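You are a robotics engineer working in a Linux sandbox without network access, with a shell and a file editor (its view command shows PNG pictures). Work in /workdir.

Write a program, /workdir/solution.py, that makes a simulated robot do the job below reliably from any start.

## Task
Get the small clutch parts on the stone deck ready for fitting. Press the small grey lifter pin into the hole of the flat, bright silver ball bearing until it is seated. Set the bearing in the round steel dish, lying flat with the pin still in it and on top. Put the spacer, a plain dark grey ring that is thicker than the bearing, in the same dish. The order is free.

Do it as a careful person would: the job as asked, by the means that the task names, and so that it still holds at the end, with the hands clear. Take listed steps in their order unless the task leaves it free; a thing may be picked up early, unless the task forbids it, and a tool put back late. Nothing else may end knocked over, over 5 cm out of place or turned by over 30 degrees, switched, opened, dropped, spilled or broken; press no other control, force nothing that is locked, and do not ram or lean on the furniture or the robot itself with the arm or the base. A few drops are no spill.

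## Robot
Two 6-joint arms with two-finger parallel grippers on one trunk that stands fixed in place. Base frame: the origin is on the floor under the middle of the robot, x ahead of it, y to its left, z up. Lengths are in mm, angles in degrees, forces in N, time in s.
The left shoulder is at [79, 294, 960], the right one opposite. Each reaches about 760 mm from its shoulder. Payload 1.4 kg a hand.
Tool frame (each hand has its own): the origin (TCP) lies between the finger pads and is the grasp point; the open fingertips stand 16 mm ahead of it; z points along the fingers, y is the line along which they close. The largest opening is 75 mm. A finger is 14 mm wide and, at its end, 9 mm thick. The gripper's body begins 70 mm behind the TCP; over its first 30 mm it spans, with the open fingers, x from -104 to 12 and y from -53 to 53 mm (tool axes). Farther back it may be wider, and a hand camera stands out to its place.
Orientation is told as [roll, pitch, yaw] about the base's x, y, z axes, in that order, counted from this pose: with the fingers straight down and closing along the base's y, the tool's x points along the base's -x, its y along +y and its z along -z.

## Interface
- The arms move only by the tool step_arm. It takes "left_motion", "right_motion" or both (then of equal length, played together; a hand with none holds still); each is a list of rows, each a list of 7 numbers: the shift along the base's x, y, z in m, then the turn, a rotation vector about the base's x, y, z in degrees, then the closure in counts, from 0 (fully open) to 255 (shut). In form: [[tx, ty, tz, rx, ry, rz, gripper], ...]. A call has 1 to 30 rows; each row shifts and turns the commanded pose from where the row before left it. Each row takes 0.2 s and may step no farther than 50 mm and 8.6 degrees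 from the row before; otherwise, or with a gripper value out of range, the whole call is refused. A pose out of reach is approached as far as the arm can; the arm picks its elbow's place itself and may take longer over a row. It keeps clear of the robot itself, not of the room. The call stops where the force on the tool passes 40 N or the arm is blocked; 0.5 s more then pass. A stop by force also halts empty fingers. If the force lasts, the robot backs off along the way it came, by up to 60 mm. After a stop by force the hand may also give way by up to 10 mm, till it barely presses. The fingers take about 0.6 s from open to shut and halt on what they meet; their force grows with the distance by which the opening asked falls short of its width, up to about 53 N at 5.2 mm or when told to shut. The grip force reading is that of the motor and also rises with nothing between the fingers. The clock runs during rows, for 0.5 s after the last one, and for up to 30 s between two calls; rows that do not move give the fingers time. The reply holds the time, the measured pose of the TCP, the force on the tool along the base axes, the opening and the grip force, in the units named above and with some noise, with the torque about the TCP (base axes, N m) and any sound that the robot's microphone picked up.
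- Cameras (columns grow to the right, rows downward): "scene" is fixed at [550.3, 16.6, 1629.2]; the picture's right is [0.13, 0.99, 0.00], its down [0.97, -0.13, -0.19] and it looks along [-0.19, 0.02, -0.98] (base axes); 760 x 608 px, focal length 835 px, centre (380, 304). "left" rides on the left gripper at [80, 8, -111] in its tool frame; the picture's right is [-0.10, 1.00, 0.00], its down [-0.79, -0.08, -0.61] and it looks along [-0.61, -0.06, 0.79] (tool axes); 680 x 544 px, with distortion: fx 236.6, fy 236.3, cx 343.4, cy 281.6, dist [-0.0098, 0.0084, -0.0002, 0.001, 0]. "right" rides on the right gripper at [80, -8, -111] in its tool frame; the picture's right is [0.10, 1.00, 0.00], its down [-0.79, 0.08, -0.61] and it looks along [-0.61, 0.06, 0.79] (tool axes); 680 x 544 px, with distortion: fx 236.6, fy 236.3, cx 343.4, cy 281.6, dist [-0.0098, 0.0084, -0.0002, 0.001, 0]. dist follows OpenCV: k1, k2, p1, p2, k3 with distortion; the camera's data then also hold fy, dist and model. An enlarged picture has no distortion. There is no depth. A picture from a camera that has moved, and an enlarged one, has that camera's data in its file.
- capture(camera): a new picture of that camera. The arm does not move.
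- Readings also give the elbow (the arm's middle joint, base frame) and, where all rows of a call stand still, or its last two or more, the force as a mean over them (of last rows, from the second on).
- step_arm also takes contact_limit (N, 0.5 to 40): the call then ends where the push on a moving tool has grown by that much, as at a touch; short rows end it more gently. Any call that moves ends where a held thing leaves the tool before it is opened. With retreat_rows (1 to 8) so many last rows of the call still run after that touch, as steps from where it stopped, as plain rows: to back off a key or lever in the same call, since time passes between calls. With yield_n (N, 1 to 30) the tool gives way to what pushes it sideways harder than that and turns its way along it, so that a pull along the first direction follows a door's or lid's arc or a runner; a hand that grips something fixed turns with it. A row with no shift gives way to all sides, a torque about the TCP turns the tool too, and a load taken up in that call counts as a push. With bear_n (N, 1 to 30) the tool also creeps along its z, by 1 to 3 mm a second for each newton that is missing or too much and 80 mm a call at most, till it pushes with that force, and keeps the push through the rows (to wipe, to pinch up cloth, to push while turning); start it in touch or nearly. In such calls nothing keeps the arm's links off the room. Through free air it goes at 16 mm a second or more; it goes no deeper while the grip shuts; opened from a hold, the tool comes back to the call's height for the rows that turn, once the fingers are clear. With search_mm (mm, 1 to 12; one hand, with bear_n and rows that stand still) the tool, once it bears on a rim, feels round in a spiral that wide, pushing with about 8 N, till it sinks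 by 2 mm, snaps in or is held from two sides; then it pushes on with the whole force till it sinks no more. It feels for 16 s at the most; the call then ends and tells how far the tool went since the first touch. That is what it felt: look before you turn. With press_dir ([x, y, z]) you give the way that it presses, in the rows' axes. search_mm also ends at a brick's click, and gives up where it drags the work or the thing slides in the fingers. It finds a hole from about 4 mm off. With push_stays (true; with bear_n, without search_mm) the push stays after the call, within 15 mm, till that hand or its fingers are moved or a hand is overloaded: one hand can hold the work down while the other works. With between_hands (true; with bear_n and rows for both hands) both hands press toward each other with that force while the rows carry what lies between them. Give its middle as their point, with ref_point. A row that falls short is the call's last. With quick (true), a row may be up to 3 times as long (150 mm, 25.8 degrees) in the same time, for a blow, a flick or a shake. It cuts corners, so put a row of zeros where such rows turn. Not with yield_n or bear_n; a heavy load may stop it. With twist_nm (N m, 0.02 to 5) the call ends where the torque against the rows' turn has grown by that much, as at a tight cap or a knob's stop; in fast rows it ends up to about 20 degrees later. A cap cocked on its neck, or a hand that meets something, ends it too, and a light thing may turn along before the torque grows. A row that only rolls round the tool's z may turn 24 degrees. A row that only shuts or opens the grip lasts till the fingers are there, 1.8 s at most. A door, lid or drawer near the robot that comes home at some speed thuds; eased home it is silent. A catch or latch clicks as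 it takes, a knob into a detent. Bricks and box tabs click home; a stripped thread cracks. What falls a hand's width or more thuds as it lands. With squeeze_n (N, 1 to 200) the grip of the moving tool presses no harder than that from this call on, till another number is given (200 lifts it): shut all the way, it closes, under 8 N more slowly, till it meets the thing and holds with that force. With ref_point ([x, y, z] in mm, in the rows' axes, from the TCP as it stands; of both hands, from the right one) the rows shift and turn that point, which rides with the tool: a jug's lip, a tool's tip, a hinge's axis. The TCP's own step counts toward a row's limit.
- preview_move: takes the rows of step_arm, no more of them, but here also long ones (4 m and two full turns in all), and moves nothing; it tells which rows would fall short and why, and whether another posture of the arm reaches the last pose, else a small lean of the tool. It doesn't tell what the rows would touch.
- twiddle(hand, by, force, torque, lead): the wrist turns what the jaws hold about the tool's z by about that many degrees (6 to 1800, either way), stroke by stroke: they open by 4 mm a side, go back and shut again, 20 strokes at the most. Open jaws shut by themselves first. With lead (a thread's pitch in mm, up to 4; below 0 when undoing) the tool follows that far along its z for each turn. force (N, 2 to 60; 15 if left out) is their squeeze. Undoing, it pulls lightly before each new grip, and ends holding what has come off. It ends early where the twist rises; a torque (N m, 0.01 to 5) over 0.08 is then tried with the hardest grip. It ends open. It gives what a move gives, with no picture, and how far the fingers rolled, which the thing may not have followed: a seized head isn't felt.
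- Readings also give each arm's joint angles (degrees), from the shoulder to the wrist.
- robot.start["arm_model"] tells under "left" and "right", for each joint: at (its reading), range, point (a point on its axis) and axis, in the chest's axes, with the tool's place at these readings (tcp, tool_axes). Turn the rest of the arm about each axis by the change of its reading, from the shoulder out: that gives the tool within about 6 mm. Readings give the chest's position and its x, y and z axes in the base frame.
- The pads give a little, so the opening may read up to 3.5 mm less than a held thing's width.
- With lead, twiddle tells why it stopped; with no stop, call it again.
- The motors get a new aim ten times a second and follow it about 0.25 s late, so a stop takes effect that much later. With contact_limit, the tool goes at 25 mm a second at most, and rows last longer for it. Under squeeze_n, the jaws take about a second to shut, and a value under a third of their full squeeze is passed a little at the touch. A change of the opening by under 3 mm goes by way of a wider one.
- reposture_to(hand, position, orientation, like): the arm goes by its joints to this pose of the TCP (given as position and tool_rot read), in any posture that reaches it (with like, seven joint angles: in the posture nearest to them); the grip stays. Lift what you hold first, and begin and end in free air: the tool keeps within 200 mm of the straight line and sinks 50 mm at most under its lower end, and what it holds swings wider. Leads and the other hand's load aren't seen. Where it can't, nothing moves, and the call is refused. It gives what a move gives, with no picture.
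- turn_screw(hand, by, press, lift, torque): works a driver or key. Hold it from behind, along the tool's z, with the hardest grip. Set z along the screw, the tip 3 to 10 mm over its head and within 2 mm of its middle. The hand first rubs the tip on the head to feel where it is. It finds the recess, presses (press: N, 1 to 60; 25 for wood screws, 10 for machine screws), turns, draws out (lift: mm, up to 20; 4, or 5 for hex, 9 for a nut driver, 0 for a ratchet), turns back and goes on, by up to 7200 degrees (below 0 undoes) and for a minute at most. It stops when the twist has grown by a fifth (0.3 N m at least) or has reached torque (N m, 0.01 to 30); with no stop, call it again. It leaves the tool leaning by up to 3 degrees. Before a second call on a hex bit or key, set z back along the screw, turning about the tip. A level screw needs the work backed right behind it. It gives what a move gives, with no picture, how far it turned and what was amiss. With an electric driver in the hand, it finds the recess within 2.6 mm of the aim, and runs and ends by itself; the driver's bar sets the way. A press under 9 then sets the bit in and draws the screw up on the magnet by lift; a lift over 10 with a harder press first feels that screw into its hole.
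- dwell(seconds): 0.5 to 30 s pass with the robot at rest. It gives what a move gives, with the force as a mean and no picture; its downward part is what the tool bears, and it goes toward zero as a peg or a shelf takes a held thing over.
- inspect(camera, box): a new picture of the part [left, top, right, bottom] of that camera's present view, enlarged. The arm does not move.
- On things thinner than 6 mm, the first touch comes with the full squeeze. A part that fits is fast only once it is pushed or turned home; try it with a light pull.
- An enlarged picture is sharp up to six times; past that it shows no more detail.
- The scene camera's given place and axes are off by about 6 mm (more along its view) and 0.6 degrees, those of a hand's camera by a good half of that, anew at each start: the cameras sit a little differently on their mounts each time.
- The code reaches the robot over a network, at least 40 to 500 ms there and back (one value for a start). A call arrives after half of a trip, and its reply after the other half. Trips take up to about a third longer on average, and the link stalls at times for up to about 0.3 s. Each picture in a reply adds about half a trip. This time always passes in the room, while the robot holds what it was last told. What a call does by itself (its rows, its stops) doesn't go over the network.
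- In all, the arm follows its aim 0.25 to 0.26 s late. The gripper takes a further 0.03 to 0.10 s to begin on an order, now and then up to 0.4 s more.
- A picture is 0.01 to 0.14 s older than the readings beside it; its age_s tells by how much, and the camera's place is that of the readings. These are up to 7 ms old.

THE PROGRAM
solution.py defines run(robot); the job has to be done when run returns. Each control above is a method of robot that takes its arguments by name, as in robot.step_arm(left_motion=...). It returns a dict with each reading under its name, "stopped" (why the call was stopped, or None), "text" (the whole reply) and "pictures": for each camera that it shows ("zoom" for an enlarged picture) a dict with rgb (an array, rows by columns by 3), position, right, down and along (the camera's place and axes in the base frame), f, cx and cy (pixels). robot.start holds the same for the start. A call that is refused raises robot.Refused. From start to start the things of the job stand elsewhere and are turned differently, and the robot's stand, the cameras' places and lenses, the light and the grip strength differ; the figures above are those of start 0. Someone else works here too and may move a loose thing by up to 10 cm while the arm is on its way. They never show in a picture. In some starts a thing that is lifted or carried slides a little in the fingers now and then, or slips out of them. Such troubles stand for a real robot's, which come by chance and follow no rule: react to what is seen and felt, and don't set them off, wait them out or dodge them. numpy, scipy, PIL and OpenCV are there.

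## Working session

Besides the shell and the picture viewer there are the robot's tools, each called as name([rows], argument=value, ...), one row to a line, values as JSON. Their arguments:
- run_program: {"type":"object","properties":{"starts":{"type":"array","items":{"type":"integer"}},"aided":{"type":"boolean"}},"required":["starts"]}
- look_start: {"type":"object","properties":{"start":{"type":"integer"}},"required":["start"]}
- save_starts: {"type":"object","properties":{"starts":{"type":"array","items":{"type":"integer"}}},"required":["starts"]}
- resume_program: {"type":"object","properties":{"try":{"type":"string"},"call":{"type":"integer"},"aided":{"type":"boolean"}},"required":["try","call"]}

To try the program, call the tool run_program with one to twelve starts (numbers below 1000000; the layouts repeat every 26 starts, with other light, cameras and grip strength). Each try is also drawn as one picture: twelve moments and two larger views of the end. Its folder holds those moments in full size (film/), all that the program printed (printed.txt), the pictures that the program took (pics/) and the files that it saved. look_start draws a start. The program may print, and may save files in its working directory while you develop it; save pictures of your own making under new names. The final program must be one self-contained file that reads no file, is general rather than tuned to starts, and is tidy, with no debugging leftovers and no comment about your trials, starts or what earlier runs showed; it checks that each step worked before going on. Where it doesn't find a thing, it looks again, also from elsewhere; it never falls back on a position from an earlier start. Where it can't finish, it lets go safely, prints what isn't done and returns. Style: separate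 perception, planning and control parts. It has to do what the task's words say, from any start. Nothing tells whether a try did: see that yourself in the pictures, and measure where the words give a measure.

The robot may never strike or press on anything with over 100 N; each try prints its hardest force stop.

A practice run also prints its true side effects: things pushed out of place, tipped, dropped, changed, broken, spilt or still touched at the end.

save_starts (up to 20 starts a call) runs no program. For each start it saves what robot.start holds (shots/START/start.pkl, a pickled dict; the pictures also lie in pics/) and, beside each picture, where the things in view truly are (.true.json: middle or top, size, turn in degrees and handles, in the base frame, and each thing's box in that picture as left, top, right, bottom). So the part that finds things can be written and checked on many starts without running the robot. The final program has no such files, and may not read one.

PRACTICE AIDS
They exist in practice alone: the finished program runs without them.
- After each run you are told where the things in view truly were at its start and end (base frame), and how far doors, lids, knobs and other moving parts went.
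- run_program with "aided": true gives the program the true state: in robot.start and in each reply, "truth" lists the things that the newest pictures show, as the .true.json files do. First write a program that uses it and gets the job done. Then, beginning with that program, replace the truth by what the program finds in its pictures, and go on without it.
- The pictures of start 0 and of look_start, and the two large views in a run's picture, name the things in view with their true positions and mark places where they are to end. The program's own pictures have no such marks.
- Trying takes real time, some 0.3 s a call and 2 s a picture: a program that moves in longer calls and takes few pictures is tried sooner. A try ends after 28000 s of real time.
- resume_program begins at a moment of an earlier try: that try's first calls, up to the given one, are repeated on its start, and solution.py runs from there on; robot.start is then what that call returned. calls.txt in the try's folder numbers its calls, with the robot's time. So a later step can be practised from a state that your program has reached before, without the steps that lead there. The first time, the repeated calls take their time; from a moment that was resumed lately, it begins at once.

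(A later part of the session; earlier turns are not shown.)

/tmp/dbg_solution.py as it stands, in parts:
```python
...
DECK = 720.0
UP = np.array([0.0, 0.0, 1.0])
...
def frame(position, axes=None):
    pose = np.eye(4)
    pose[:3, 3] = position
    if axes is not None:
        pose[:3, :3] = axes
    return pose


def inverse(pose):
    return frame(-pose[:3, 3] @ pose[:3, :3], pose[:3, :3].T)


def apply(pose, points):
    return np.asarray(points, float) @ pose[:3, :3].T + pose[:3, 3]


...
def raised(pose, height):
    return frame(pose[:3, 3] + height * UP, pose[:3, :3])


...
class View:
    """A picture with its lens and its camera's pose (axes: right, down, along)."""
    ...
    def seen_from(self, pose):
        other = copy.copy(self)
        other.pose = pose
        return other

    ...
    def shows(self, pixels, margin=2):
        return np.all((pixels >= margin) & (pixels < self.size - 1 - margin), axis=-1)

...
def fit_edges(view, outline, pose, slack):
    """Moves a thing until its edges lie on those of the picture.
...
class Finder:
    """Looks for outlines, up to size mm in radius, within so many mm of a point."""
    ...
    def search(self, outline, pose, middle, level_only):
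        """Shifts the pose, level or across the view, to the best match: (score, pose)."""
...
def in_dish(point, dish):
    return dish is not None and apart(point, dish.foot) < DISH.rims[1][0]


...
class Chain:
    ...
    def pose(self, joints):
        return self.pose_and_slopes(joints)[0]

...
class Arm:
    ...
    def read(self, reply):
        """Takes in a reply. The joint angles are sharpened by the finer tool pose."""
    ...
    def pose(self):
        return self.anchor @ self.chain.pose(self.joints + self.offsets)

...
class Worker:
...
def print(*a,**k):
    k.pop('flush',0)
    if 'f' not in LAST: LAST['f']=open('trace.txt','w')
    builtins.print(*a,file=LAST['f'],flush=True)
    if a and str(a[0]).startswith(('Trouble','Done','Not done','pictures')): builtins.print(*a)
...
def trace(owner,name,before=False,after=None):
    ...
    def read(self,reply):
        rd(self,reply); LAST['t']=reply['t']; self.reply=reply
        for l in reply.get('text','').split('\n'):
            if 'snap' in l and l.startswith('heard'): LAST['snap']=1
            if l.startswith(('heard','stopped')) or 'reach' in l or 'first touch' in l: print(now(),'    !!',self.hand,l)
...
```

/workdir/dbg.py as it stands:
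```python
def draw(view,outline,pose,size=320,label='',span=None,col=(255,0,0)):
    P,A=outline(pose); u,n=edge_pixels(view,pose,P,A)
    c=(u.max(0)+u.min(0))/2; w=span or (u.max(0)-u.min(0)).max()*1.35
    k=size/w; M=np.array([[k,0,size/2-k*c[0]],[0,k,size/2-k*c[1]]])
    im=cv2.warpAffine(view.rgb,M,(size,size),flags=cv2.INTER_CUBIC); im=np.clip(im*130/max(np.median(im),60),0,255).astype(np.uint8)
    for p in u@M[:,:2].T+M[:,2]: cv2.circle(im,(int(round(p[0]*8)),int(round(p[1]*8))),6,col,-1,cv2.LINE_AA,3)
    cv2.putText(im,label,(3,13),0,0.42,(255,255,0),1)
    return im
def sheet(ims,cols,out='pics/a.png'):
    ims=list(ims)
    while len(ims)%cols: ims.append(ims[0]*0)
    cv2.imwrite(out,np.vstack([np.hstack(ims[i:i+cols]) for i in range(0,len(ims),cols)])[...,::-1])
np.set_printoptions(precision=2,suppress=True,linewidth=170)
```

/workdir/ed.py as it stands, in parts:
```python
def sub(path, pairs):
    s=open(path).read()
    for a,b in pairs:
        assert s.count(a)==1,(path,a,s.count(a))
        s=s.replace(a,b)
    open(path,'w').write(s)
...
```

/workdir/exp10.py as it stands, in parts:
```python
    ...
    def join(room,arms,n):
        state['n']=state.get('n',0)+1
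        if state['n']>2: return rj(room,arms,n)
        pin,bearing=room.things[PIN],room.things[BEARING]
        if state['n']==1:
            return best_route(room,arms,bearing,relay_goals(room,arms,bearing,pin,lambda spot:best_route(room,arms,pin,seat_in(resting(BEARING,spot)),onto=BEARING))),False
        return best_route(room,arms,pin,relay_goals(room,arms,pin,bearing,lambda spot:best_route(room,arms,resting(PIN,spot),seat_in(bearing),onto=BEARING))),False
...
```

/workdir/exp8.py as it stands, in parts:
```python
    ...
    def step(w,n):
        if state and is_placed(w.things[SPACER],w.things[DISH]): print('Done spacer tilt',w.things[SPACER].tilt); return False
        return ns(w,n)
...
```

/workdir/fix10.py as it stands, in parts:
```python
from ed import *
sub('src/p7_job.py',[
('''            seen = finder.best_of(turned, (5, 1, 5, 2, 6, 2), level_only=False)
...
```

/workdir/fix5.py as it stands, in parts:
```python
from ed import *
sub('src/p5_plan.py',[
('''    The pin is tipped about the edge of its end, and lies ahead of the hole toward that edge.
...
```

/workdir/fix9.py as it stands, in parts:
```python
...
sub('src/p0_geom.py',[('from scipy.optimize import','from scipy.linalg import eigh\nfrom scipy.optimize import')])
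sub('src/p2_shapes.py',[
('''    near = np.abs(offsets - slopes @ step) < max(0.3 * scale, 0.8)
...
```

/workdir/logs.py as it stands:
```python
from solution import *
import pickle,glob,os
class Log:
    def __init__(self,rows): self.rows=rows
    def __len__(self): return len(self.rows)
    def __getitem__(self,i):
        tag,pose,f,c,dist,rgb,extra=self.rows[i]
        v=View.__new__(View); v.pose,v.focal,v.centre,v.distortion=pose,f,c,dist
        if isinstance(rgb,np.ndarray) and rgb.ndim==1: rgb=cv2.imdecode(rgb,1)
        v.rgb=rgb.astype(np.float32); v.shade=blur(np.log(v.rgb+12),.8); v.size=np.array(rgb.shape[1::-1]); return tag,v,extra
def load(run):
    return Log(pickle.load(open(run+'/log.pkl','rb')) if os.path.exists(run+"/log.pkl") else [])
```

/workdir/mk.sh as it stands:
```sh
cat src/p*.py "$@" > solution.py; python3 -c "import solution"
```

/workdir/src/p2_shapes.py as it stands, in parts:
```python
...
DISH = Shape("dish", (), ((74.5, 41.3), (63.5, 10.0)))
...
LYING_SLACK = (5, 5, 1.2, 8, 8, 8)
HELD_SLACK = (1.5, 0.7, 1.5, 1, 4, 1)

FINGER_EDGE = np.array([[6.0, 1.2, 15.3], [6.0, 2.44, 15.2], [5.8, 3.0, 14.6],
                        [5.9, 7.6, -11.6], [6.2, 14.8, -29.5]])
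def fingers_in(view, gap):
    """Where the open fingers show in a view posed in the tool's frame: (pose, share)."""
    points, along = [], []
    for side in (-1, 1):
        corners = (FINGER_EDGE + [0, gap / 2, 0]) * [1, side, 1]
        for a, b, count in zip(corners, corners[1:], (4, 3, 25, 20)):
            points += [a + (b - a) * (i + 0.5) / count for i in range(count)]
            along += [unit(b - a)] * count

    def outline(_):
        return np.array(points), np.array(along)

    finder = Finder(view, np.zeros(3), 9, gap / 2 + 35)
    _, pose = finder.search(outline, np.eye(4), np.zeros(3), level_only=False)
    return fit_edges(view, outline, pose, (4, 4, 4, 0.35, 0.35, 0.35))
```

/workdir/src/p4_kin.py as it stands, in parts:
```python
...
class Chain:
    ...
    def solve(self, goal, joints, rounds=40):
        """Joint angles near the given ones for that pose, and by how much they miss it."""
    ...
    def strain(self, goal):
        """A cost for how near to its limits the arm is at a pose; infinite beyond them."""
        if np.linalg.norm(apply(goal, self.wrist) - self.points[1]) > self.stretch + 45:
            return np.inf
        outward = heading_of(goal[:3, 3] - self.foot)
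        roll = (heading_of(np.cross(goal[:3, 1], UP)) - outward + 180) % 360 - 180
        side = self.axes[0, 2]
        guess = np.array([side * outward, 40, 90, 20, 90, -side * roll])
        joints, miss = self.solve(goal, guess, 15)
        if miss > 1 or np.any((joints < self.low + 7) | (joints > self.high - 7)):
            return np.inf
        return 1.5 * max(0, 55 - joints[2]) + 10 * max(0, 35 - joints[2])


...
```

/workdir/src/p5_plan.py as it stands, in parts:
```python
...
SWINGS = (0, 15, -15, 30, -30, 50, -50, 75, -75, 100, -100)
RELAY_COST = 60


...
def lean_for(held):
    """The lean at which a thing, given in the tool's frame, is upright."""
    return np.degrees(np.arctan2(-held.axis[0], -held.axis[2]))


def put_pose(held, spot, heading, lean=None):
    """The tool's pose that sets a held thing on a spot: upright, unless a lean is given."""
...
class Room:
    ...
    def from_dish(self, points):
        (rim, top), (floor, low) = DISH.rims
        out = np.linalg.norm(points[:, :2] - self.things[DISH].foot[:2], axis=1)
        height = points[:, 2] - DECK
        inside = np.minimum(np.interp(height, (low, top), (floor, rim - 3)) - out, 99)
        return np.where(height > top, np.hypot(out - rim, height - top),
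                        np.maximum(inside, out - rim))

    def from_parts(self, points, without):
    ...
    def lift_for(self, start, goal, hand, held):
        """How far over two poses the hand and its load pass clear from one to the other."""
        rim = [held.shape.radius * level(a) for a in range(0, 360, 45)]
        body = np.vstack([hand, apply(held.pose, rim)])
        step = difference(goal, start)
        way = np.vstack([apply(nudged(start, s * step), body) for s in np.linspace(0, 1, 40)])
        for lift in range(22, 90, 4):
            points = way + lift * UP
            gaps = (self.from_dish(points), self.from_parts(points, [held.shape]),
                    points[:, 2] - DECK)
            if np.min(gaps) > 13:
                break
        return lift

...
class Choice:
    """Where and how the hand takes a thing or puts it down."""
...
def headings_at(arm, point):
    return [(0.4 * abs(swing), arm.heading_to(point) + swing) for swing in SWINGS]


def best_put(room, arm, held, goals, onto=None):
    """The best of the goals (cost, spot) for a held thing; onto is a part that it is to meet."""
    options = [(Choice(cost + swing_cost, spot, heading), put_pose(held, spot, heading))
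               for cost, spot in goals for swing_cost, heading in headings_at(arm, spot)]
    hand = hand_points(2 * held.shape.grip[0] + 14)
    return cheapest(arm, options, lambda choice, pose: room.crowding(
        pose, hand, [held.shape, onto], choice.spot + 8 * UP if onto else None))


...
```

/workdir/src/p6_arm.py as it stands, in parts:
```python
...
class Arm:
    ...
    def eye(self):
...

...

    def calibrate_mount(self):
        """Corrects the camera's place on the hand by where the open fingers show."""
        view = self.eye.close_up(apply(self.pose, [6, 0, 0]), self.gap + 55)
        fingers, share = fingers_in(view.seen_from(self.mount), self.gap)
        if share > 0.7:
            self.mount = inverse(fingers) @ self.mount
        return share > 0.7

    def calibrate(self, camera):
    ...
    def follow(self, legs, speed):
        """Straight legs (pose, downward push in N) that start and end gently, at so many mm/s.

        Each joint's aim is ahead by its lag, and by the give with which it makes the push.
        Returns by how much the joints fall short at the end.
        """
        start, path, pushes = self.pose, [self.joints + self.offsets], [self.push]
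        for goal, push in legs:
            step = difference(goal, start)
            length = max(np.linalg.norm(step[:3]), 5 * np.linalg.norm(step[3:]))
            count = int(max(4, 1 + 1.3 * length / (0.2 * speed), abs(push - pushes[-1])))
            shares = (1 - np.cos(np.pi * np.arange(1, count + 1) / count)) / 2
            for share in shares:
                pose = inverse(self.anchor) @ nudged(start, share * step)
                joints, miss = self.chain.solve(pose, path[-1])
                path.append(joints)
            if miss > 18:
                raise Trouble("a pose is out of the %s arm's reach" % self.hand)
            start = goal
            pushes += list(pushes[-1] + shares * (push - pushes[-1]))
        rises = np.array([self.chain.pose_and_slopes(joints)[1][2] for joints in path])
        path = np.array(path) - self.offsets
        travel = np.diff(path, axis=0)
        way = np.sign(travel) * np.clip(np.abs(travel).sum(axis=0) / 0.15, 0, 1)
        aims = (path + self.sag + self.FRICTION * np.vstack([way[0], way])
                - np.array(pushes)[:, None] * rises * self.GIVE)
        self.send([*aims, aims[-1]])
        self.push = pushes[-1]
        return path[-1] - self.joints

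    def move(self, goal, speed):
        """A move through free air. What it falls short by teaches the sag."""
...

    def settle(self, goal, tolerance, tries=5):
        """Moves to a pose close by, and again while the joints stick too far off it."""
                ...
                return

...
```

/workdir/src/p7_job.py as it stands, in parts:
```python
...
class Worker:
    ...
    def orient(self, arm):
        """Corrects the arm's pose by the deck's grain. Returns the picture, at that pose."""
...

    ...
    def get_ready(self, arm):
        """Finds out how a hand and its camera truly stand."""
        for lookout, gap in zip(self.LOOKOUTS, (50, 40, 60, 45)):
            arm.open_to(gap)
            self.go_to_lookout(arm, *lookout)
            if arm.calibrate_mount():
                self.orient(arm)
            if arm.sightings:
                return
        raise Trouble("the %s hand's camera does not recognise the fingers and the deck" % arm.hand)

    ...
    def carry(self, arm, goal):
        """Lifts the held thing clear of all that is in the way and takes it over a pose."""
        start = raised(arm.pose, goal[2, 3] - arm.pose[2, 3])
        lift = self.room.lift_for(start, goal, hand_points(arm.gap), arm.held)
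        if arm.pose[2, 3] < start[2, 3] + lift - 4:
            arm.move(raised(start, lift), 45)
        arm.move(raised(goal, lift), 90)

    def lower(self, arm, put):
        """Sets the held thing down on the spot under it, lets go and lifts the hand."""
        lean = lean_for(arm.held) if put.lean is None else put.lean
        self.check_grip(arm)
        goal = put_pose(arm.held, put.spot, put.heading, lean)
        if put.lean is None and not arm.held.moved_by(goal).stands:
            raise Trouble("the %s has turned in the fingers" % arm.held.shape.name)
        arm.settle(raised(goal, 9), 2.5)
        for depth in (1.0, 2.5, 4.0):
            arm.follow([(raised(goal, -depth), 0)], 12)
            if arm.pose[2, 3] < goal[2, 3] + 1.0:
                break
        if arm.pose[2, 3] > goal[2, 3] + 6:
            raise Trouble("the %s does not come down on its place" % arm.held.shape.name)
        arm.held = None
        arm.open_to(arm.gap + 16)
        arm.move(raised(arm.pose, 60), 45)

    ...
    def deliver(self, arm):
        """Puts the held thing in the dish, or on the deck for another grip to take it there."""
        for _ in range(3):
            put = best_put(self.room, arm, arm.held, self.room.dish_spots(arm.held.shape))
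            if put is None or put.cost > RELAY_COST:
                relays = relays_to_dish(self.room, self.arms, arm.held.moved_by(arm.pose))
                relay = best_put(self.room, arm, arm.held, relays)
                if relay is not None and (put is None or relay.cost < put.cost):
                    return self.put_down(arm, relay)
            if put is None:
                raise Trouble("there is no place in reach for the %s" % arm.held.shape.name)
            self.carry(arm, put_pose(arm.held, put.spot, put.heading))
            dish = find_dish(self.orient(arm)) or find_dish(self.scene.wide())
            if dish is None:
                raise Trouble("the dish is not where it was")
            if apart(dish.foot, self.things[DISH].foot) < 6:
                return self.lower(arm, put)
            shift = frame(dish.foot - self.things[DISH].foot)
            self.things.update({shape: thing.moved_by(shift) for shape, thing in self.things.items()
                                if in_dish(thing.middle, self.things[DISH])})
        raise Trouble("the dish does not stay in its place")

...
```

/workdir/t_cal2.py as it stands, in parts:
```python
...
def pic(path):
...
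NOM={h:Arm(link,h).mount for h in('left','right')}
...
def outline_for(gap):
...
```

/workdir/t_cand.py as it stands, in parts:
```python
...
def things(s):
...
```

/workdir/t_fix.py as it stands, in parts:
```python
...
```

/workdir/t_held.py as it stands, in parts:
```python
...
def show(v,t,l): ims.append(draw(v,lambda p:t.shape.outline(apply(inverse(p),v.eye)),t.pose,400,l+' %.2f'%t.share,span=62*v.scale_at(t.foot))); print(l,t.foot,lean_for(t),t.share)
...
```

```bash
cd /workdir && export OMP_NUM_THREADS=1 OPENBLAS_NUM_THREADS=1 && cat > t_cal3.py <<'E'
exec(open('t_cal2.py').read().split('def one')[0])
out=pickle.load(open('cal.pkl','rb'))
def fit(v,gap,depths,slack,again):
    o=outline_for(gap); finder=Finder(v,np.zeros(3),11,gap/2+35); res=[]
    for depth in depths:
        sc,p=finder.search(o,frame(depth*v.pose[:3,2]),np.zeros(3),False)
        for _ in range(again): p,s=fit_edges(v,o,p,(slack,)*3+(.35,)*3)
        res.append((s,*(apply(p,[6,0,15])-[6,0,15])@v.pose[:3,:3]))
    return np.array(res)
V=[(f,View(pic(f)).seen_from(NOM[h])) for f,h,_ in out]
for slack,again in((4,2),(15,1),(15,2)):
    t=time.time(); sp=[];B=[]
    for f,v in V:
        r=fit(v,50.,(-10,-5,0,5,10),slack,again); good=r[:,0]>.93; B.append(r[r[:,0].argmax()])
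        sp.append(np.ptp(r[good,3]) if good.any() else 9)
    B=np.array(B); print(slack,again,'spread',np.percentile(sp,[50,90,100]),'share',np.sort(B[:,0])[:4],B[:,1:].mean(0),B[:,1:].std(0),'%.2fs'%((time.time()-t)/len(V)))
E
python3 t_cal3.py
```

```text
4 2 spread [0.27 1.77 4.15] share [0.95 0.96 0.96 0.97] [ 0.91 -0.04  0.88] [1.99 2.14 3.89] 0.34s
15 1 spread [0.08 1.27 3.65] share [0.95 0.96 0.96 0.97] [ 0.91 -0.05  0.9 ] [1.99 2.15 3.88] 0.26s
15 2 spread [0.03 0.26 2.48] share [0.95 0.96 0.96 0.97] [ 0.91 -0.08  0.98] [1.99 2.17 3.91] 0.42s
```

```bash
cd /workdir && export OMP_NUM_THREADS=1 && python3 t_fix.py 031_start121 2>&1 | head -24; sed -n 28,56p runs/031_start121/calls.txt | tr '\n' ';'; python3 - <<'E'
import glob,json,numpy as np
for f in sorted(glob.glob('/workdir/runs/031_start121/pics/0[3-7]*.json')):
    d=json.load(open(f))
    if d['position'][2]<1200: print(f[-14:],d['position'],'pitch %.1f'%np.degrees(np.arcsin(-d['along'][2])))
E
```

```text
003_scene dish [570. 146. 720.]
010_left read [415.9 145.7 931.4] fix-read [13.55 -7.   -0.74  0.55 -0.9  -1.95] | fine [13.44 -7.04 -0.69]
      dish (array([571., 146., 720.]), np.float32(0.6235231))
021_right read [ 415.7 -145.8  931.6] fix-read [ 14.03 -11.83  -0.07   0.49   3.42  -2.23] | fine None
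      dish None
025_scene dish [570. 146. 720.]
036_right read [503.6 -38.3 824.4] fix-read [ 13.57 -15.93  -5.37   0.68   3.37  -0.82] | fine [ 13.56 -15.95  -5.42]
      dish None
045_right read [507.6 -35.9 783.5] fix-read [ 13.26 -16.04  -5.21   0.71   3.31  -0.78] | fine [ 13.24 -16.05  -5.25]
      dish None
057_right read [431.1  48.5 823.7] fix-read None | fine None
060_right read [426.8  86.4 823.6] fix-read None | fine None
073_scene dish [561. 183. 720.]
083_right read [ 432.2 -122.8  882.5] fix-read [ 12.95 -11.1   -0.53   0.44   3.47  -1.81] | fine [ 12.95 -11.1   -0.53]
      dish None
088_right read [ 434.3 -129.8  842.3] fix-read [ 13.06 -11.49  -0.08   0.49   3.48  -1.86] | fine [ 13.06 -11.48  -0.08]
      dish None
097_right read [ 372.5 -112.3  844. ] fix-read [ 15.15 -14.7   -0.72   0.04   3.63  -2.11] | fine [ 15.15 -14.7   -0.71]
      dish None
112_right read [368.2 -79.8 847. ] fix-read [ 15.68 -15.74  -0.8   -0.3    3.58  -2.11] | fine [ 15.68 -15.74  -0.8 ]
      dish None
122_scene dish [561. 183. 720.]
138_left read [371.5  63.8 874.7] fix-read [14.09 -6.85 -0.47  0.68 -1.12 -2.09] | fine [14.1  -6.88 -0.46]
      dish None
28 58.1 s step_arm;29 58.2 s capture;30 59.0 s inspect;31 62.5 s step_arm;32 64.3 s step_arm;33 66.1 s step_arm;34 67.9 s step_arm;35 69.7 s step_arm;36 69.8 s capture;37 70.5 s inspect;38 72.8 s step_arm;39 74.5 s step_arm;40 76.3 s step_arm;41 76.4 s inspect;42 78.9 s step_arm;43 79.0 s inspect;44 82.3 s step_arm;45 86.1 s step_arm;46 86.2 s capture;47 90.3 s step_arm;48 90.4 s capture;49 92.0 s inspect;50 94.8 s step_arm;51 97.2 s step_arm;52 99.0 s step_arm;53 100.8 s step_arm;54 102.3 s step_arm;55 105.1 s step_arm;56 109.4 s step_arm;036_right.json [503.6, -38.3, 824.4] pitch 3.0
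/037_zoom.json [503.5, -38.3, 824.3] pitch 3.0
045_right.json [507.6, -35.9, 783.5] pitch 2.8
/046_zoom.json [507.6, -35.9, 783.5] pitch 2.8
/051_zoom.json [506.8, -36.7, 763.7] pitch 3.1
/053_zoom.json [506.4, -37.3, 763.7] pitch 3.3
057_right.json [431.1, 48.5, 823.7] pitch 4.0
060_right.json [426.8, 86.4, 823.6] pitch 3.5
/061_zoom.json [426.7, 86.3, 823.4] pitch 3.5
```

```bash
cd /workdir && python3 - <<'E'
import re,glob,collections
S=collections.defaultdict(list)
for f in glob.glob('runs/029*/trace.txt')+glob.glob('runs/03*/trace.txt'):
    L=open(f).read().split('\n')
    for i,l in enumerate(L):
        if ' lower [' in l and '734.' in l:
            lean=float(re.search(r'lean (-?[\d.]+)',L[i+1])[1])
            fx=[x for x in L[max(0,i-4):i] if ' fix ' in x][-1]; d=re.search(r's(0\.\d+)>',L[i-1])
            ms=[x for x in L[i:i+9] if 'miss' in x]
            k=[j for j in range(i,i+12) if 'open_to' in L[j] or 'Trouble' in L[j]][0]
            z=float(re.search(r'miss \[(.*?)\]',L[k-1])[1].split()[2]) if 'miss' in L[k-1] else None
            S[int(round(lean/4)*4)].append(('N' if 'None' in fx else '')+(d[1][1:] if d else '-')+'/%s'%z)
for k in sorted(S): print(k,len(S[k]),' '.join(S[k]))
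E
```

```text
20 8 .48/5.7 .52/-0.9 .52/5.0 .47/-0.0 .50/1.4 .53/0.8 .47/1.3 .43/0.8
24 22 .45/1.5 .52/5.3 .55/0.7 .46/0.2 .52/0.5 .56/1.8 .48/0.0 .51/1.1 .50/1.8 .46/1.9 .49/1.2 .48/1.9 .59/-0.1 .48/6.0 .50/1.5 .58/0.3 .49/2.3 .46/1.6 .55/1.5 .45/-0.6 .53/0.2 .59/0.3
28 1 N.40/2.5
32 3 .44/1.5 .50/6.8 .47/1.6
36 11 .64/0.0 .54/1.3 .62/1.3 N.63/1.3 .53/4.8 .56/0.2 .56/-0.1 .50/0.5 .55/1.8 N.53/-0.1 .50/0.7
40 4 .48/2.4 .45/1.6 .51/0.9 N.57/0.4
44 1 N.52/2.7
48 1 N.51/0.6
52 3 N.36/0.2 .27/0.7 N.38/5.0
56 2 N.29/6.5 N.41/2.0
```

```bash
cd /workdir && export OMP_NUM_THREADS=1 OPENBLAS_NUM_THREADS=1 && python3 - <<'E'
from ed import sub
sub('src/p2_shapes.py',[
('''    finder = Finder(view, np.zeros(3), 9, gap / 2 + 35)
    _, pose = finder.search(outline, np.eye(4), np.zeros(3), level_only=False)
    return fit_edges(view, outline, pose, (4, 4, 4, 0.35, 0.35, 0.35))
''','''    finder, fits = Finder(view, np.zeros(3), 11, gap / 2 + 35), []
    for depth in (0, -5, 5, -10, 10):
        _, pose = finder.search(outline, frame(depth * view.pose[:3, 2]), np.zeros(3), False)
        pose, _ = fit_edges(view, outline, pose, FINGER_SLACK)
        fits.append(fit_edges(view, outline, pose, FINGER_SLACK))
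    return max(fits, key=lambda fit: fit[1])
'''),
('''HELD_SLACK = (1.5, 0.7, 1.5, 1, 4, 1)
''','''HELD_SLACK = (1.5, 0.7, 1.5, 1, 4, 1)
FINGER_SLACK = (15, 15, 15, 0.35, 0.35, 0.35)
''')])
sub('src/p4_kin.py',[
('''        """A cost for how near to its limits the arm is at a pose; infinite beyond them."""
''','''        """A cost for how near to its limits the arm is at a pose; infinite beyond them.

        With the elbow nearly straight the arm swings by itself, so that is dear.
        """
'''),
('1.5 * max(0, 55 - joints[2]) + 10 * max(0, 35 - joints[2])','1.5 * max(0, 55 - joints[2]) + 25 * max(0, 45 - joints[2])')])
sub('src/p5_plan.py',[
('''RELAY_COST = 60
''','''BLIND_LEAN = 45      # beyond it the hand's camera is too low to find its place over the dish
RELAY_COST = 60
'''),
('''        for lift in range(22, 90, 4):
            points = way + lift * UP
            gaps = (self.from_dish(points), self.from_parts(points, [held.shape]),
                    points[:, 2] - DECK)
            if np.min(gaps) > 13:
                break
''','''        for lift in range(22, 100, 4):
            points = way + lift * UP
            gaps = (self.from_dish(points) - 10, self.from_parts(points, [held.shape]),
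                    points[:, 2] - DECK)
            if np.min(gaps) > 16:
                break
'''),
('''    options = [(Choice(cost + swing_cost, spot, heading), put_pose(held, spot, heading))
               for cost, spot in goals for swing_cost, heading in headings_at(arm, spot)]
''','''    if lean_for(held) > BLIND_LEAN:
        goals = [(cost + 250 * in_dish(spot, room.things[DISH]), spot) for cost, spot in goals]
    options = [(Choice(cost + swing_cost, spot, heading), put_pose(held, spot, heading))
               for cost, spot in goals for swing_cost, heading in headings_at(arm, spot)]
''')])
sub('src/p6_arm.py',[
('''    def calibrate_mount(self):
        """Corrects the camera's place on the hand by where the open fingers show."""
''','''    def calibrate_mount(self, needed):
        """Corrects the camera's place on the hand, if that share of the fingers' edges shows."""
'''),
('''        if share > 0.7:
            self.mount = inverse(fingers) @ self.mount
        return share > 0.7
''','''        if share > needed:
            self.mount = inverse(fingers) @ self.mount
        return share > needed
'''),
('''            length = max(np.linalg.norm(step[:3]), 5 * np.linalg.norm(step[3:]))
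''','''            bend = self.chain.solve(inverse(self.anchor) @ goal, path[-1])[0][2] - path[-1][2]
            length = max(np.linalg.norm(step[:3]), 5 * np.linalg.norm(step[3:]), 3 * abs(bend))
''')])
sub('src/p7_job.py',[
('''        for lookout, gap in zip(self.LOOKOUTS, (50, 40, 60, 45)):
''','''        for lookout, gap, needed in zip(self.LOOKOUTS, (50, 40, 60, 45), (0.92, 0.9, 0.85, 0.75)):
'''),
('if arm.calibrate_mount():','if arm.calibrate_mount(needed):'),
('''        if arm.pose[2, 3] < start[2, 3] + lift - 4:
            arm.move(raised(start, lift), 45)
        arm.move(raised(goal, lift), 90)
''','''        for _ in range(3):
            if arm.pose[2, 3] < start[2, 3] + lift - 5:
                arm.move(raised(start, lift), 45)
        arm.move(raised(goal, lift), 75)
'''),
('''        arm.settle(raised(goal, 9), 2.5)
        for depth''','''        arm.settle(raised(goal, 10), 2.5)
        self.orient(arm)
        for depth''')])
E
sh mk.sh; python3 t_plan.py a | cut -c1-230
```

```text
0 c8 l spac pick(c0 l30 sw0) put(c0 [537. 173. 734.] sw0 lNone) | c0 r pin pick(c0 l22 sw0) put(c0 [ 450. -116.  721.] sw0 lNone) True 1s
1 c110 r spac pick(c1 l42 sw0) put(c64 [480. -20. 720.] sw0 lNone) | c8 r pin pick(c0 l30 sw0) put(c0 [531.  27. 721.] sw0 lNone) True 5s
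2 c60 r spac pick(c0 l42 sw0) put(c16 [535. 115. 734.] sw0 lNone) | c2 r pin pick(c2 l22 sw0) put(c0 [ 535. -185.  721.] sw0 lNone) True 2s
3 c4 l spac pick(c0 l26 sw0) put(c0 [602. 235. 734.] sw0 lNone) | c4 r pin pick(c0 l26 sw0) put(c0 [569. -59. 721.] sw0 lNone) True 0s
4 c834 r spac pick(c623 l56 sw0) put(c111 [510. 190. 720.] sw0 lNone) | c2 r pin pick(c2 l22 sw0) put(c0 [ 525. -140.  721.] sw0 lNone) True 5s
5 c105 r spac pick(c12 l38 sw0) put(c65 [540.  40. 720.] sw0 lNone) | c2 r pin pick(c2 l22 sw0) put(c0 [494. -36. 721.] sw0 lNone) True 6s
6 c140 l spac pick(c0 l50 sw0) put(c64 [530.  60. 720.] sw0 lNone) | c0 r pin pick(c0 l22 sw0) put(c0 [ 462. -102.  721.] sw0 lNone) True 4s
7 c47 l spac pick(c3 l42 sw0) put(c0 [521. 254. 734.] sw0 lNone) | c0 r pin pick(c0 l22 sw0) put(c0 [442.  28. 721.] sw0 lNone) True 4s
8 c162 l spac pick(c118 l42 sw0) put(c0 [581. 100. 734.] sw0 lNone) | c12 r pin pick(c0 l34 sw0) put(c0 [592. -14. 721.] sw0 lNone) True 11s
9 c35 r spac pick(c7 l38 sw0) put(c0 [504. 111. 734.] sw0 lNone) | c6 r pin pick(c0 l22 sw0) put(c6 [ 572. -138.  721.] sw15 lNone) True 2s
10 c12 l spac pick(c0 l34 sw0) put(c0 [603. 126. 734.] sw0 lNone) | c0 r pin pick(c0 l22 sw0) put(c0 [ 503. -184.  721.] sw0 lNone) True 3s
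11 c57 r spac pick(c29 l38 sw-30) put(c0 [468. 126. 734.] sw0 lNone) | c41 r pin pick(c23 l34 sw-50) put(c6 [ 435. -148.  721.] sw-15 lNone) True 5s
12 c142 l spac pick(c98 l42 sw15) put(c0 [516. 230. 734.] sw0 lNone) | c0 r pin pick(c0 l22 sw0) put(c0 [476. -14. 721.] sw0 lNone) True 4s
13 c39 l spac pick(c11 l38 sw0) put(c0 [572. 232. 734.] sw0 lNone) | c21 r pin pick(c0 l34 sw0) put(c9 [555.  53. 721.] sw0 lNone) True 3s
14 c69 r spac pick(c0 l26 sw0) put(c65 [480. -20. 720.] sw0 lNone) | c32 r pin pick(c0 l38 sw0) put(c4 [566.  58. 721.] sw0 lNone) True 11s
15 c0 l spac pick(c0 l22 sw0) put(c0 [479. 291. 734.] sw0 lNone) | c0 r pin pick(c0 l22 sw0) put(c0 [ 430. -168.  721.] sw0 lNone) True 0s
16 c8 r spac pick(c0 l30 sw0) put(c0 [477. 122. 734.] sw0 lNone) | c0 r pin pick(c0 l22 sw0) put(c0 [ 445. -149.  721.] sw0 lNone) True 3s
17 c136 r spac pick(c12 l46 sw-15) put(c64 [510.  30. 720.] sw0 lNone) | c0 r pin pick(c0 l22 sw0) put(c0 [483. -28. 721.] sw0 lNone) True 7s
18 c8 l spac pick(c0 l30 sw0) put(c0 [554. 220. 734.] sw0 lNone) | c0 r pin pick(c0 l22 sw0) put(c0 [ 503. -148.  721.] sw0 lNone) True 1s
19 c79 r spac pick(c20 l42 sw-50) put(c15 [524. 126. 734.] sw0 lNone) | c0 r pin pick(c0 l22 sw0) put(c0 [ 391. -141.  721.] sw0 lNone) True 6s
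20 c132 r spac pick(c1 l46 sw0) put(c71 [540.   0. 720.] sw0 lNone) | c51 r pin pick(c0 l42 sw0) put(c7 [ 677. -136.  721.] sw0 lNone) True 24s
22 c8 r spac pick(c0 l30 sw0) put(c-0 [500.  43. 734.] sw0 lNone) | c0 r pin pick(c0 l22 sw0) put(c0 [ 504. -200.  721.] sw0 lNone) True 0s
23 c52 l spac pick(c8 l42 sw15) put(c0 [625.  96. 734.] sw0 lNone) | c6 r pin pick(c6 l22 sw15) put(c0 [541. -46. 721.] sw0 lNone) True 3s
```

```bash
cd /workdir && sh mk.sh debug.py && cat > brief.py <<'E'
import re,glob,sys,numpy as np
for f in sorted(glob.glob(f'runs/{sys.argv[1]}_*/trace.txt')):
    T=open(f).read(); L=T.split('\n')
    el=[int(x) for x in re.findall(r'elbow (\d+)',T)]
    dishes=[tuple(map(float,m.split()[:2])) for m in re.findall(r'find_dish  -> <dish \[(.*?)\] t0 s0.[5-9]',T)]
    sh=re.findall(r'shut (\w)\w+ gap ([\d.]+).*corner z ([-\d.]+)',T)
    print(f[5:-10],'elbow>=',min(el),'dish drift %.0f'%np.linalg.norm(np.subtract(dishes[-1],dishes[0])),'nofix',T.count('fix None'),'calF',len(re.findall('calibrate_mount.*False',T)),'work_in',''.join(x[0] for x in re.findall(r'work_in .*-> (\w+)',T)),'shuts',' '.join(f'{a}{b}@{c}' for a,b,c in sh))
E
```

```text
(no output)
```

run_program(starts=[120,121,132,133,134,135,136,137,138,139,140,141])

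```text
start 120: the program ran to its end; ended at 316 s after 167 calls; force stops 0; side effects: none; picture: runs/036_start120/film.png
truly, at the start (base frame, mm): clutch release bearing middle [446.0, -157.0, 724.0], turned 35.0 degrees; steel parts dish middle [502.0, 114.0, 741.0], turned 60.0 degrees; spacer ring middle [507.0, -106.0, 727.0], turned -100.0 degrees; clutch lifter pin middle [490.0, -180.0, 731.0], turned -90.0 degrees; oil bottle middle [732.0, 198.0, 748.0], turned 2.0 degrees
truly, at the end (base frame, mm): clutch release bearing middle [483.0, 102.0, 738.0], turned 68.0 degrees; steel parts dish middle [502.0, 114.0, 741.0], turned 60.0 degrees; spacer ring middle [503.0, 138.0, 741.0], turned -79.0 degrees; clutch lifter pin middle [483.0, 102.0, 746.0], turned -68.0 degrees; low stool middle [714.0, -425.0, 800.0], turned -90.0 degrees
Trouble: the left arm was stopped: stopped in row 11 (left hand): the held thing left the tool; the commanded pose is now the measured one.
Done: the bearing with its pin, and the spacer, are in the dish.
pictures 77 real 526

start 121: the program ran to its end; ended at 268 s after 148 calls; force stops 0; side effects: none; picture: runs/036_start121/film.png
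truly, at the start (base frame, mm): clutch release bearing middle [473.0, -49.0, 724.0], turned 78.0 degrees; steel parts dish middle [561.0, 154.0, 741.0], turned 33.0 degrees; spacer ring middle [648.0, -13.0, 727.0], turned -96.0 degrees; rag middle [490.0, -639.0, 727.0]; driver chuck middle [544.0, -730.0, 870.0], turned to 0.0 degrees (shut 0.0, open 360.0); clutch lifter pin middle [540.0, -80.0, 731.0], turned -90.0 degrees
truly, at the end (base frame, mm): clutch release bearing middle [560.0, 179.0, 738.0], turned 103.0 degrees; steel parts dish middle [561.0, 154.0, 741.0], turned 33.0 degrees; spacer ring middle [537.0, 140.0, 741.0], turned -79.0 degrees; clutch lifter pin middle [560.0, 179.0, 746.0], turned -58.0 degrees; rag middle [490.0, -639.0, 727.0]
truly, parts that move: driver chuck turns from 0 (shut) to 360 (open) degrees: 0 at the start, 0 to 0 on the way, 0 at the end
Done: the bearing with its pin, and the spacer, are in the dish.
pictures 66 real 457

start 132: the program ran to its end; ended at 268 s after 136 calls; force stops 0; side effects: none; picture: runs/036_start132/film.png
truly, at the start (base frame, mm): clutch release bearing middle [555.0, -182.0, 724.0], turned -68.0 degrees; steel parts dish middle [576.0, 130.0, 741.0], turned -91.0 degrees; spacer ring middle [658.0, -107.0, 727.0], turned -56.0 degrees; rag middle [540.0, -689.0, 727.0]; clutch lifter pin middle [590.0, -130.0, 731.0], turned -90.0 degrees
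truly, at the end (base frame, mm): clutch release bearing middle [599.0, 142.0, 738.0], turned -32.0 degrees; steel parts dish middle [576.0, 130.0, 741.0], turned -91.0 degrees; spacer ring middle [556.0, 116.0, 741.0], turned -19.0 degrees; clutch lifter pin middle [599.0, 142.0, 746.0], turned -56.0 degrees
Done: the bearing with its pin, and the spacer, are in the dish.
pictures 57 real 402

start 133: the program ran to its end; ended at 1506 s after 682 calls; force stops 0; side effects: none; picture: runs/036_start133/film.png
truly, at the start (base frame, mm): clutch release bearing middle [568.0, -66.0, 724.0], turned 96.0 degrees; steel parts dish middle [577.0, 228.0, 741.0], turned -59.0 degrees; spacer ring middle [539.0, -2.0, 727.0], turned 40.0 degrees; rag middle [541.0, -689.0, 727.0]
truly, at the end (base frame, mm): clutch release bearing middle [512.0, 6.0, 724.0], turned 106.0 degrees; steel parts dish middle [577.0, 228.0, 741.0], turned -59.0 degrees; spacer ring middle [608.0, 232.0, 741.0], turned 52.0 degrees; clutch lifter pin middle [512.0, 6.0, 732.0], turned -73.0 degrees
Trouble: the pin is not to be found.
Trouble: the pin is not to be found.
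Trouble: the pin is not to be found.
Trouble: the pin is not to be found.
Trouble: the pin is not to be found.
Not done: the bearing is not seen lying flat in the dish with the pin on top.
pictures 434 real 2378

start 134: the program ran to its end; ended at 394 s after 194 calls; force stops 0; side effects: none; picture: runs/036_start134/film.png
truly, at the start (base frame, mm): clutch release bearing middle [531.0, -145.0, 724.0], turned -136.0 degrees; steel parts dish middle [569.0, 28.0, 741.0], turned 173.0 degrees; spacer ring middle [715.0, -13.0, 727.0], turned 24.0 degrees; clutch lifter pin middle [590.0, -130.0, 731.0], turned -90.0 degrees
truly, at the end (base frame, mm): clutch release bearing middle [582.0, 9.0, 738.0], turned -127.0 degrees; steel parts dish middle [569.0, 28.0, 741.0], turned 173.0 degrees; spacer ring middle [549.0, 39.0, 741.0], turned 32.0 degrees
Done: the bearing with its pin, and the spacer, are in the dish.
pictures 73 real 567

start 135: the program ran to its end; ended at 448 s after 233 calls; force stops 0; side effects: none; picture: runs/036_start135/film.png
truly, at the start (base frame, mm): clutch release bearing middle [496.0, -39.0, 724.0], turned -37.0 degrees; steel parts dish middle [532.0, 243.0, 741.0], turned -93.0 degrees; spacer ring middle [654.0, -78.0, 727.0], turned -159.0 degrees; rag middle [540.0, -689.0, 727.0]; driver chuck middle [594.0, -780.0, 870.0], turned to 0.0 degrees (shut 0.0, open 360.0); cordless driver middle [560.0, -837.0, 808.0], turned 59.0 degrees
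truly, at the end (base frame, mm): clutch release bearing middle [512.0, 255.0, 738.0], turned -6.0 degrees; steel parts dish middle [532.0, 243.0, 741.0], turned -93.0 degrees; spacer ring middle [556.0, 241.0, 741.0], turned -129.0 degrees; clutch lifter pin middle [512.0, 255.0, 746.0], turned -47.0 degrees
truly, parts that move: driver chuck turns from 0 (shut) to 360 (open) degrees: 0 at the start, 0 to 0 on the way, 0 at the end
Done: the bearing with its pin, and the spacer, are in the dish.
pictures 114 real 597

start 136: the program ran to its end; ended at 300 s after 169 calls; force stops 0; side effects: none; picture: runs/036_start136/film.png
truly, at the start (base frame, mm): clutch release bearing middle [479.0, -93.0, 724.0], turned -53.0 degrees; steel parts dish middle [582.0, 243.0, 741.0], turned -54.0 degrees; spacer ring middle [656.0, 14.0, 727.0], turned 148.0 degrees; rag middle [490.0, -689.0, 727.0]; driver chuck middle [544.0, -780.0, 870.0], turned to 0.0 degrees (shut 0.0, open 360.0); driver trigger middle [518.0, -824.0, 831.0], slid to -0.0 (shut 0.0, open 7.0); 9 mm T-wrench middle [686.0, -665.0, 727.0], turned 155.0 degrees; cordless driver middle [510.0, -837.0, 808.0], turned 59.0 degrees; low stool middle [764.0, -375.0, 800.0], turned -90.0 degrees; clutch lifter pin middle [540.0, -130.0, 731.0], turned -90.0 degrees
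truly, at the end (base frame, mm): clutch release bearing middle [564.0, 256.0, 738.0], turned -13.0 degrees; steel parts dish middle [582.0, 243.0, 741.0], turned -54.0 degrees; spacer ring middle [607.0, 242.0, 741.0], turned 174.0 degrees; clutch lifter pin middle [564.0, 256.0, 746.0], turned -43.0 degrees; rag middle [490.0, -689.0, 727.0]; low stool middle [764.0, -375.0, 800.0], turned -90.0 degrees
truly, parts that move: driver chuck turns from 0 (shut) to 360 (open) degrees: 0 at the start, 0 to 0 on the way, 0 at the end; driver trigger slides from 0 (shut) to 7 (open) mm: -0 at the start, -0 to -0 on the way, -0 at the end
Done: the bearing with its pin, and the spacer, are in the dish.
pictures 74 real 474

start 137: the program ran to its end; ended at 297 s after 143 calls; force stops 0; side effects: none; picture: runs/036_start137/film.png
truly, at the start (base frame, mm): clutch release bearing middle [446.0, 38.0, 724.0], turned -120.0 degrees; steel parts dish middle [501.0, 264.0, 741.0], turned 137.0 degrees; spacer ring middle [581.0, -74.0, 727.0], turned 106.0 degrees; clutch lifter pin middle [540.0, -130.0, 731.0], turned -90.0 degrees
truly, at the end (base frame, mm): clutch release bearing middle [491.0, 286.0, 738.0], turned -91.0 degrees; steel parts dish middle [501.0, 264.0, 741.0], turned 137.0 degrees; spacer ring middle [533.0, 263.0, 741.0], turned 138.0 degrees; clutch lifter pin middle [491.0, 286.0, 746.0], turned -39.0 degrees; rag middle [490.0, -689.0, 727.0]; low stool middle [764.0, -375.0, 800.0], turned -90.0 degrees
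Done: the bearing with its pin, and the spacer, are in the dish.
pictures 59 real 390

start 138: the program ran to its end; ended at 226 s after 118 calls; force stops 0; side effects: none; picture: runs/036_start138/film.png
truly, at the start (base frame, mm): clutch release bearing middle [581.0, -16.0, 724.0], turned -149.0 degrees; steel parts dish middle [546.0, 98.0, 741.0], turned -89.0 degrees; spacer ring middle [654.0, 27.0, 727.0], turned 156.0 degrees; clutch lifter pin middle [590.0, -180.0, 731.0], turned -90.0 degrees
truly, at the end (base frame, mm): clutch release bearing middle [523.0, 86.0, 738.0], turned -138.0 degrees; steel parts dish middle [546.0, 98.0, 741.0], turned -89.0 degrees; spacer ring middle [572.0, 95.0, 741.0], turned 159.0 degrees; clutch lifter pin middle [523.0, 86.0, 746.0], turned -63.0 degrees
Done: the bearing with its pin, and the spacer, are in the dish.
pictures 45 real 327

start 139: the program ran to its end; ended at 336 s after 160 calls; force stops 0; side effects: none; picture: runs/036_start139/film.png
truly, at the start (base frame, mm): clutch release bearing middle [581.0, -138.0, 724.0], turned -8.0 degrees; steel parts dish middle [534.0, 123.0, 741.0], turned -73.0 degrees; spacer ring middle [653.0, -112.0, 727.0], turned 150.0 degrees; clutch lifter pin middle [540.0, -130.0, 731.0], turned -90.0 degrees; rag middle [490.0, -689.0, 727.0]
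truly, at the end (base frame, mm): clutch release bearing middle [559.0, 124.0, 738.0], turned 25.0 degrees; steel parts dish middle [534.0, 123.0, 741.0], turned -73.0 degrees; spacer ring middle [514.0, 113.0, 741.0], turned 162.0 degrees; clutch lifter pin middle [559.0, 124.0, 746.0], turned -60.0 degrees; rag middle [490.0, -689.0, 727.0]; low stool middle [764.0, -375.0, 800.0], turned -90.0 degrees
Done: the bearing with its pin, and the spacer, are in the dish.
pictures 76 real 471

start 140: the program ran to its end; ended at 269 s after 140 calls; force stops 0; side effects: none; picture: runs/036_start140/film.png
truly, at the start (base frame, mm): clutch release bearing middle [511.0, -179.0, 724.0], turned 30.0 degrees; steel parts dish middle [590.0, 119.0, 741.0], turned -71.0 degrees; spacer ring middle [535.0, -77.0, 727.0], turned -47.0 degrees
truly, at the end (base frame, mm): clutch release bearing middle [567.0, 131.0, 738.0], turned 62.0 degrees; steel parts dish middle [590.0, 119.0, 741.0], turned -71.0 degrees; spacer ring middle [613.0, 118.0, 741.0], turned -16.0 degrees; clutch lifter pin middle [568.0, 131.0, 746.0], turned -57.0 degrees
Done: the bearing with its pin, and the spacer, are in the dish.
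pictures 61 real 421

start 141: the program ran to its end; ended at 255 s after 138 calls; force stops 0; side effects: none; picture: runs/036_start141/film.png
truly, at the start (base frame, mm): clutch release bearing middle [434.0, -138.0, 724.0], turned 147.0 degrees; steel parts dish middle [488.0, 148.0, 741.0], turned -95.0 degrees; spacer ring middle [578.0, -191.0, 727.0], turned 174.0 degrees; clutch lifter pin middle [490.0, -180.0, 731.0], turned -90.0 degrees
truly, at the end (base frame, mm): clutch release bearing middle [490.0, 124.0, 738.0], turned 177.0 degrees; steel parts dish middle [488.0, 148.0, 741.0], turned -95.0 degrees; spacer ring middle [482.0, 170.0, 741.0], turned -100.0 degrees; clutch lifter pin middle [490.0, 124.0, 746.0], turned -50.0 degrees; low stool middle [714.0, -425.0, 800.0], turned -90.0 degrees
Done: the bearing with its pin, and the spacer, are in the dish.
pictures 57 real 407
```

```bash
cd /workdir && python3 brief.py 036; grep -v -E "miss |fix |open_to" runs/036_start133/trace.txt | cut -c1-170 | awk '/fit_pin/{p=1} p' | head -60
```

```text
036_start120 elbow>= 52 dish drift 0 nofix 0 calF 0 work_in T shuts l24.9@2.5 l25.2@3.0 r6.7@10.8 l6.7@14.5
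036_start121 elbow>= 45 dish drift 1 nofix 0 calF 0 work_in T shuts r25.1@3.9 r6.5@12.0 l6.6@12.6
036_start132 elbow>= 55 dish drift 0 nofix 0 calF 0 work_in T shuts r25.1@5.3 r6.5@12.0 l6.5@13.3
036_start133 elbow>= 54 dish drift 0 nofix 0 calF 0 work_in T shuts l25.2@4.9 r6.3@12.6
036_start134 elbow>= 34 dish drift 0 nofix 2 calF 0 work_in T shuts r24.7@9.4 l24.7@5.5 r6.1@13.3 r5.9@13.7
036_start135 elbow>= 41 dish drift 0 nofix 0 calF 0 work_in T shuts r24.7@3.6 l25.0@1.6 r6.2@11.5 l6.1@11.6
036_start136 elbow>= 53 dish drift 0 nofix 0 calF 0 work_in T shuts l24.8@4.1 l24.9@3.7 r6.3@11.7 l6.0@12.9
036_start137 elbow>= 52 dish drift 0 nofix 3 calF 0 work_in T shuts l28.5@4.4 r6.3@11.7 l6.3@13.2
036_start138 elbow>= 45 dish drift 6 nofix 2 calF 0 work_in T shuts l25.1@6.6 r6.5@12.7
036_start139 elbow>= 55 dish drift 0 nofix 0 calF 0 work_in T shuts r24.7@4.0 r6.2@13.1 l6.3@12.4
036_start140 elbow>= 50 dish drift 0 nofix 0 calF 0 work_in T shuts l25.2@3.3 r6.4@11.0 l6.3@11.9
036_start141 elbow>= 54 dish drift 0 nofix 2 calF 0 work_in T shuts r28.7@4.2 r6.3@13.1 l6.8@13.0
 149.5 fit_pin right
 156.0       held pin d [-0.2 -0.   0.1  0.3 -0.2 -0.1] lean 21.9 s0.88
 156.0    see right <bearing [561.6 -59.1 720.1] t0 s0.99> 8 -> <bearing [560.8 -59.8 721.2] t0 s0.96> #28
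 166.7    see right <bearing [560.8 -59.8 721.2] t0 s0.96> 6 -> <bearing [562.8 -61.8 722. ] t0 s0.97> #29
 170.8    see right <bearing [562.8 -61.8 722. ] t0 s0.97> 6 -> <bearing [562.4 -62.4 721.5] t0 s0.99> #30
 186.3    work_in right 25.7 -> True off [-7.5  2.1  3.7]
 189.0     !! right heard: snap
 193.0       held bearing with the pin d [ 0.2  0.1  0.  -0.2  0.3  0.1] lean 22.2 s0.83
 193.0    lifts_bearing right -> True 
 193.0 deliver right
 193.0 put_down right [c63 [500.  10. 720.] h35 lNone]
 196.9    lower [c63 [500.  10. 720.] h35 lNone]
 196.9       held bearing with the pin d [ 0.2 -0.  -0.3 -0.  -0.3  0. ] lean 21.9 s0.77
 215.2 survey 
 221.9    find_dish  -> <dish [571. 241. 720.] t0 s0.63> 
 221.9    recognise [596.5 233.2 734. ] -> <spacer [600.3 242.4 734. ] t0 s0.62> #33
 221.9    recognise [612.2 245.9 734. ] -> <spacer [600.2 242.4 734. ] t0 s0.62> #34
 221.9    recognise [502.9  11.  720. ] -> <bearing [504.6  13.5 720. ] t0 s0.72> #35
 221.9    recognise [595.5 237.1 734. ] -> <spacer [600.  242.6 734. ] t0 s0.60> #36
 221.9    recognise [824.  308.2 720. ] -> <spacer [825.5 308.7 720. ] t0 s-0.01> #37
 221.9    recognise [ 420.4 -207.7  720. ] -> <pin [ 427.9 -211.7  720. ] t0 s0.10> #38
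 221.9    recognise [454.2  73.6 720. ] -> <spacer [467.3  73.2 720. ] t0 s0.09> #39
 221.9    recognise [424.4 515.  720. ] -> <bearing with t [427.3 494.6 720. ] t0 s-0.10> #40
 221.9    recognise [454.2  73.6 720. ] -> <pin [464.6  78.6 730.5] t100 s0.25> #41
 242.2    recognise [712.5 -93.5 720. ] -> <pin [ 693.4 -100.7  720. ] t0 s0.05> #42
 242.2    recognise [624.   75.6 720. ] -> <spacer [635.3  82.7 720. ] t0 s0.05> #43
 242.2    recognise [ 711.4 -237.5  720. ] -> <spacer [ 717.7 -244.3  720. ] t0 s0.13> #44
 242.2    recognise [693.1 -94.4 720. ] -> <pin [699.3 -91.4 720. ] t0 s0.08> #45
 242.2    recognise [429.1 -81.9 720. ] -> <spacer [420.  -86.6 720. ] t0 s-0.09> #46
 242.2    recognise [ 454.7 -114.9  720. ] -> <pin [ 463.8 -110.1  720. ] t0 s0.02> #47
 242.2    recognise [639.6 -98.3 720. ] -> <spacer [644.2 -85.2 720. ] t0 s0.02> #48
 242.2    recognise [463.7 -97.3 720. ] -> <pin [470.4 -88.8 720. ] t0 s0.03> #49
 242.2    recognise [504.6 -95.3 720. ] -> <pin [506.6 -86.7 720. ] t0 s0.03> #50
 242.2    recognise [569.7 -99.3 720. ] -> <pin [ 578. -108.  720.] t0 s0.03> #51
 242.2    recognise [ 711.4 -237.5  720. ] -> <pin [ 719.  -243.2  732.9] t117 s0.11> #52
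 242.2    recognise [693.1 -94.4 720. ] -> <pin [712.3 -85.2 730.4] t97 s0.15> #53
 242.2    recognise [712.5 -93.5 720. ] -> <pin [ 714.8 -101.3  727.7] t76 s0.13> #54
 242.2    recognise [624.   75.6 720. ] -> <pin [628.1  98.5 727.7] t78 s0.13> #55
 242.2    recognise [463.7 -97.3 720. ] -> <pin [ 453.6 -109.9  727.7] t77 s0.15> #56
 242.2    recognise [569.7 -99.3 720. ] -> <pin [ 578.7 -107.7  727.8] t77 s0.13> #57
 242.2    recognise [504.6 -95.3 720. ] -> <pin [504.6 -90.5 730.5] t97 s0.11> #58
 242.2    recognise [639.6 -98.3 720. ] -> <pin [ 640.  -108.8  727.7] t78 s0.12> #59
 242.2    recognise [ 454.7 -114.9  720. ] -> <pin [ 444.  -109.8  727.8] t79 s0.18> #60
 284.4    recognise [579.2 227.2 734. ] -> <spacer [588.2 235.7 734. ] t0 s0.17> #61
 284.4    recognise [ 454.5 -158.7  720. ] -> <bearing with t [ 463.6 -167.2  720. ] t0 s0.02> #62
 284.4    recognise [696.  101.2 720. ] -> <pin [685.6 106.9 720. ] t0 s0.01> #63
 284.4    recognise [578.3 234.  734. ] -> <spacer [599.1 243.1 734.1] t0 s0.19> #64
 284.4    recognise [ 453.6 -134.5  720. ] -> <pin [ 463.8 -131.   720. ] t0 s0.08> #65
 284.4    recognise [532.8 176.  720. ] -> <pin [533.1 182.2 720. ] t0 s0.06> #66
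 284.4    recognise [516.1 190.9 720. ] -> <pin [521.4 200.5 720. ] t0 s0.15> #67
 284.4    recognise [429.  -33.7 720. ] -> <pin [424.8 -36.3 720. ] t0 s0.08> #68
 284.4    recognise [578.3 234.  734. ] -> <pin [581.8 237.3 747. ] t114 s0.15> #69
 284.4    recognise [579.2 227.2 734. ] -> <pin [583.4 229.3 747.1] t112 s0.14> #70
 284.4    recognise [516.1 190.9 720. ] -> <pin [524.5 201.5 733. ] t120 s0.24> #71
 284.4    recognise [ 453.6 -134.5  720. ] -> <pin [ 440.6 -140.5  730.4] t97 s0.18> #72
 284.4    recognise [532.8 176.  720. ] -> <pin [533.6 193.1 732.7] t118 s0.21> #73
 284.4    recognise [ 454.5 -158.7  720. ] -> <pin [ 441.  -143.1  730.5] t95 s0.20> #74
 284.4    recognise [696.  101.2 720. ] -> <pin [704.2  92.4 730.4] t97 s0.11> #75
 320.0    recognise [558.6 -92.6 720. ] -> <spacer [567.3 -84.4 720. ] t0 s0.05> #76
 320.0    recognise [ 601.6 -246.5  720. ] -> <pin [ 588.1 -249.9  720. ] t0 s0.06> #77
```

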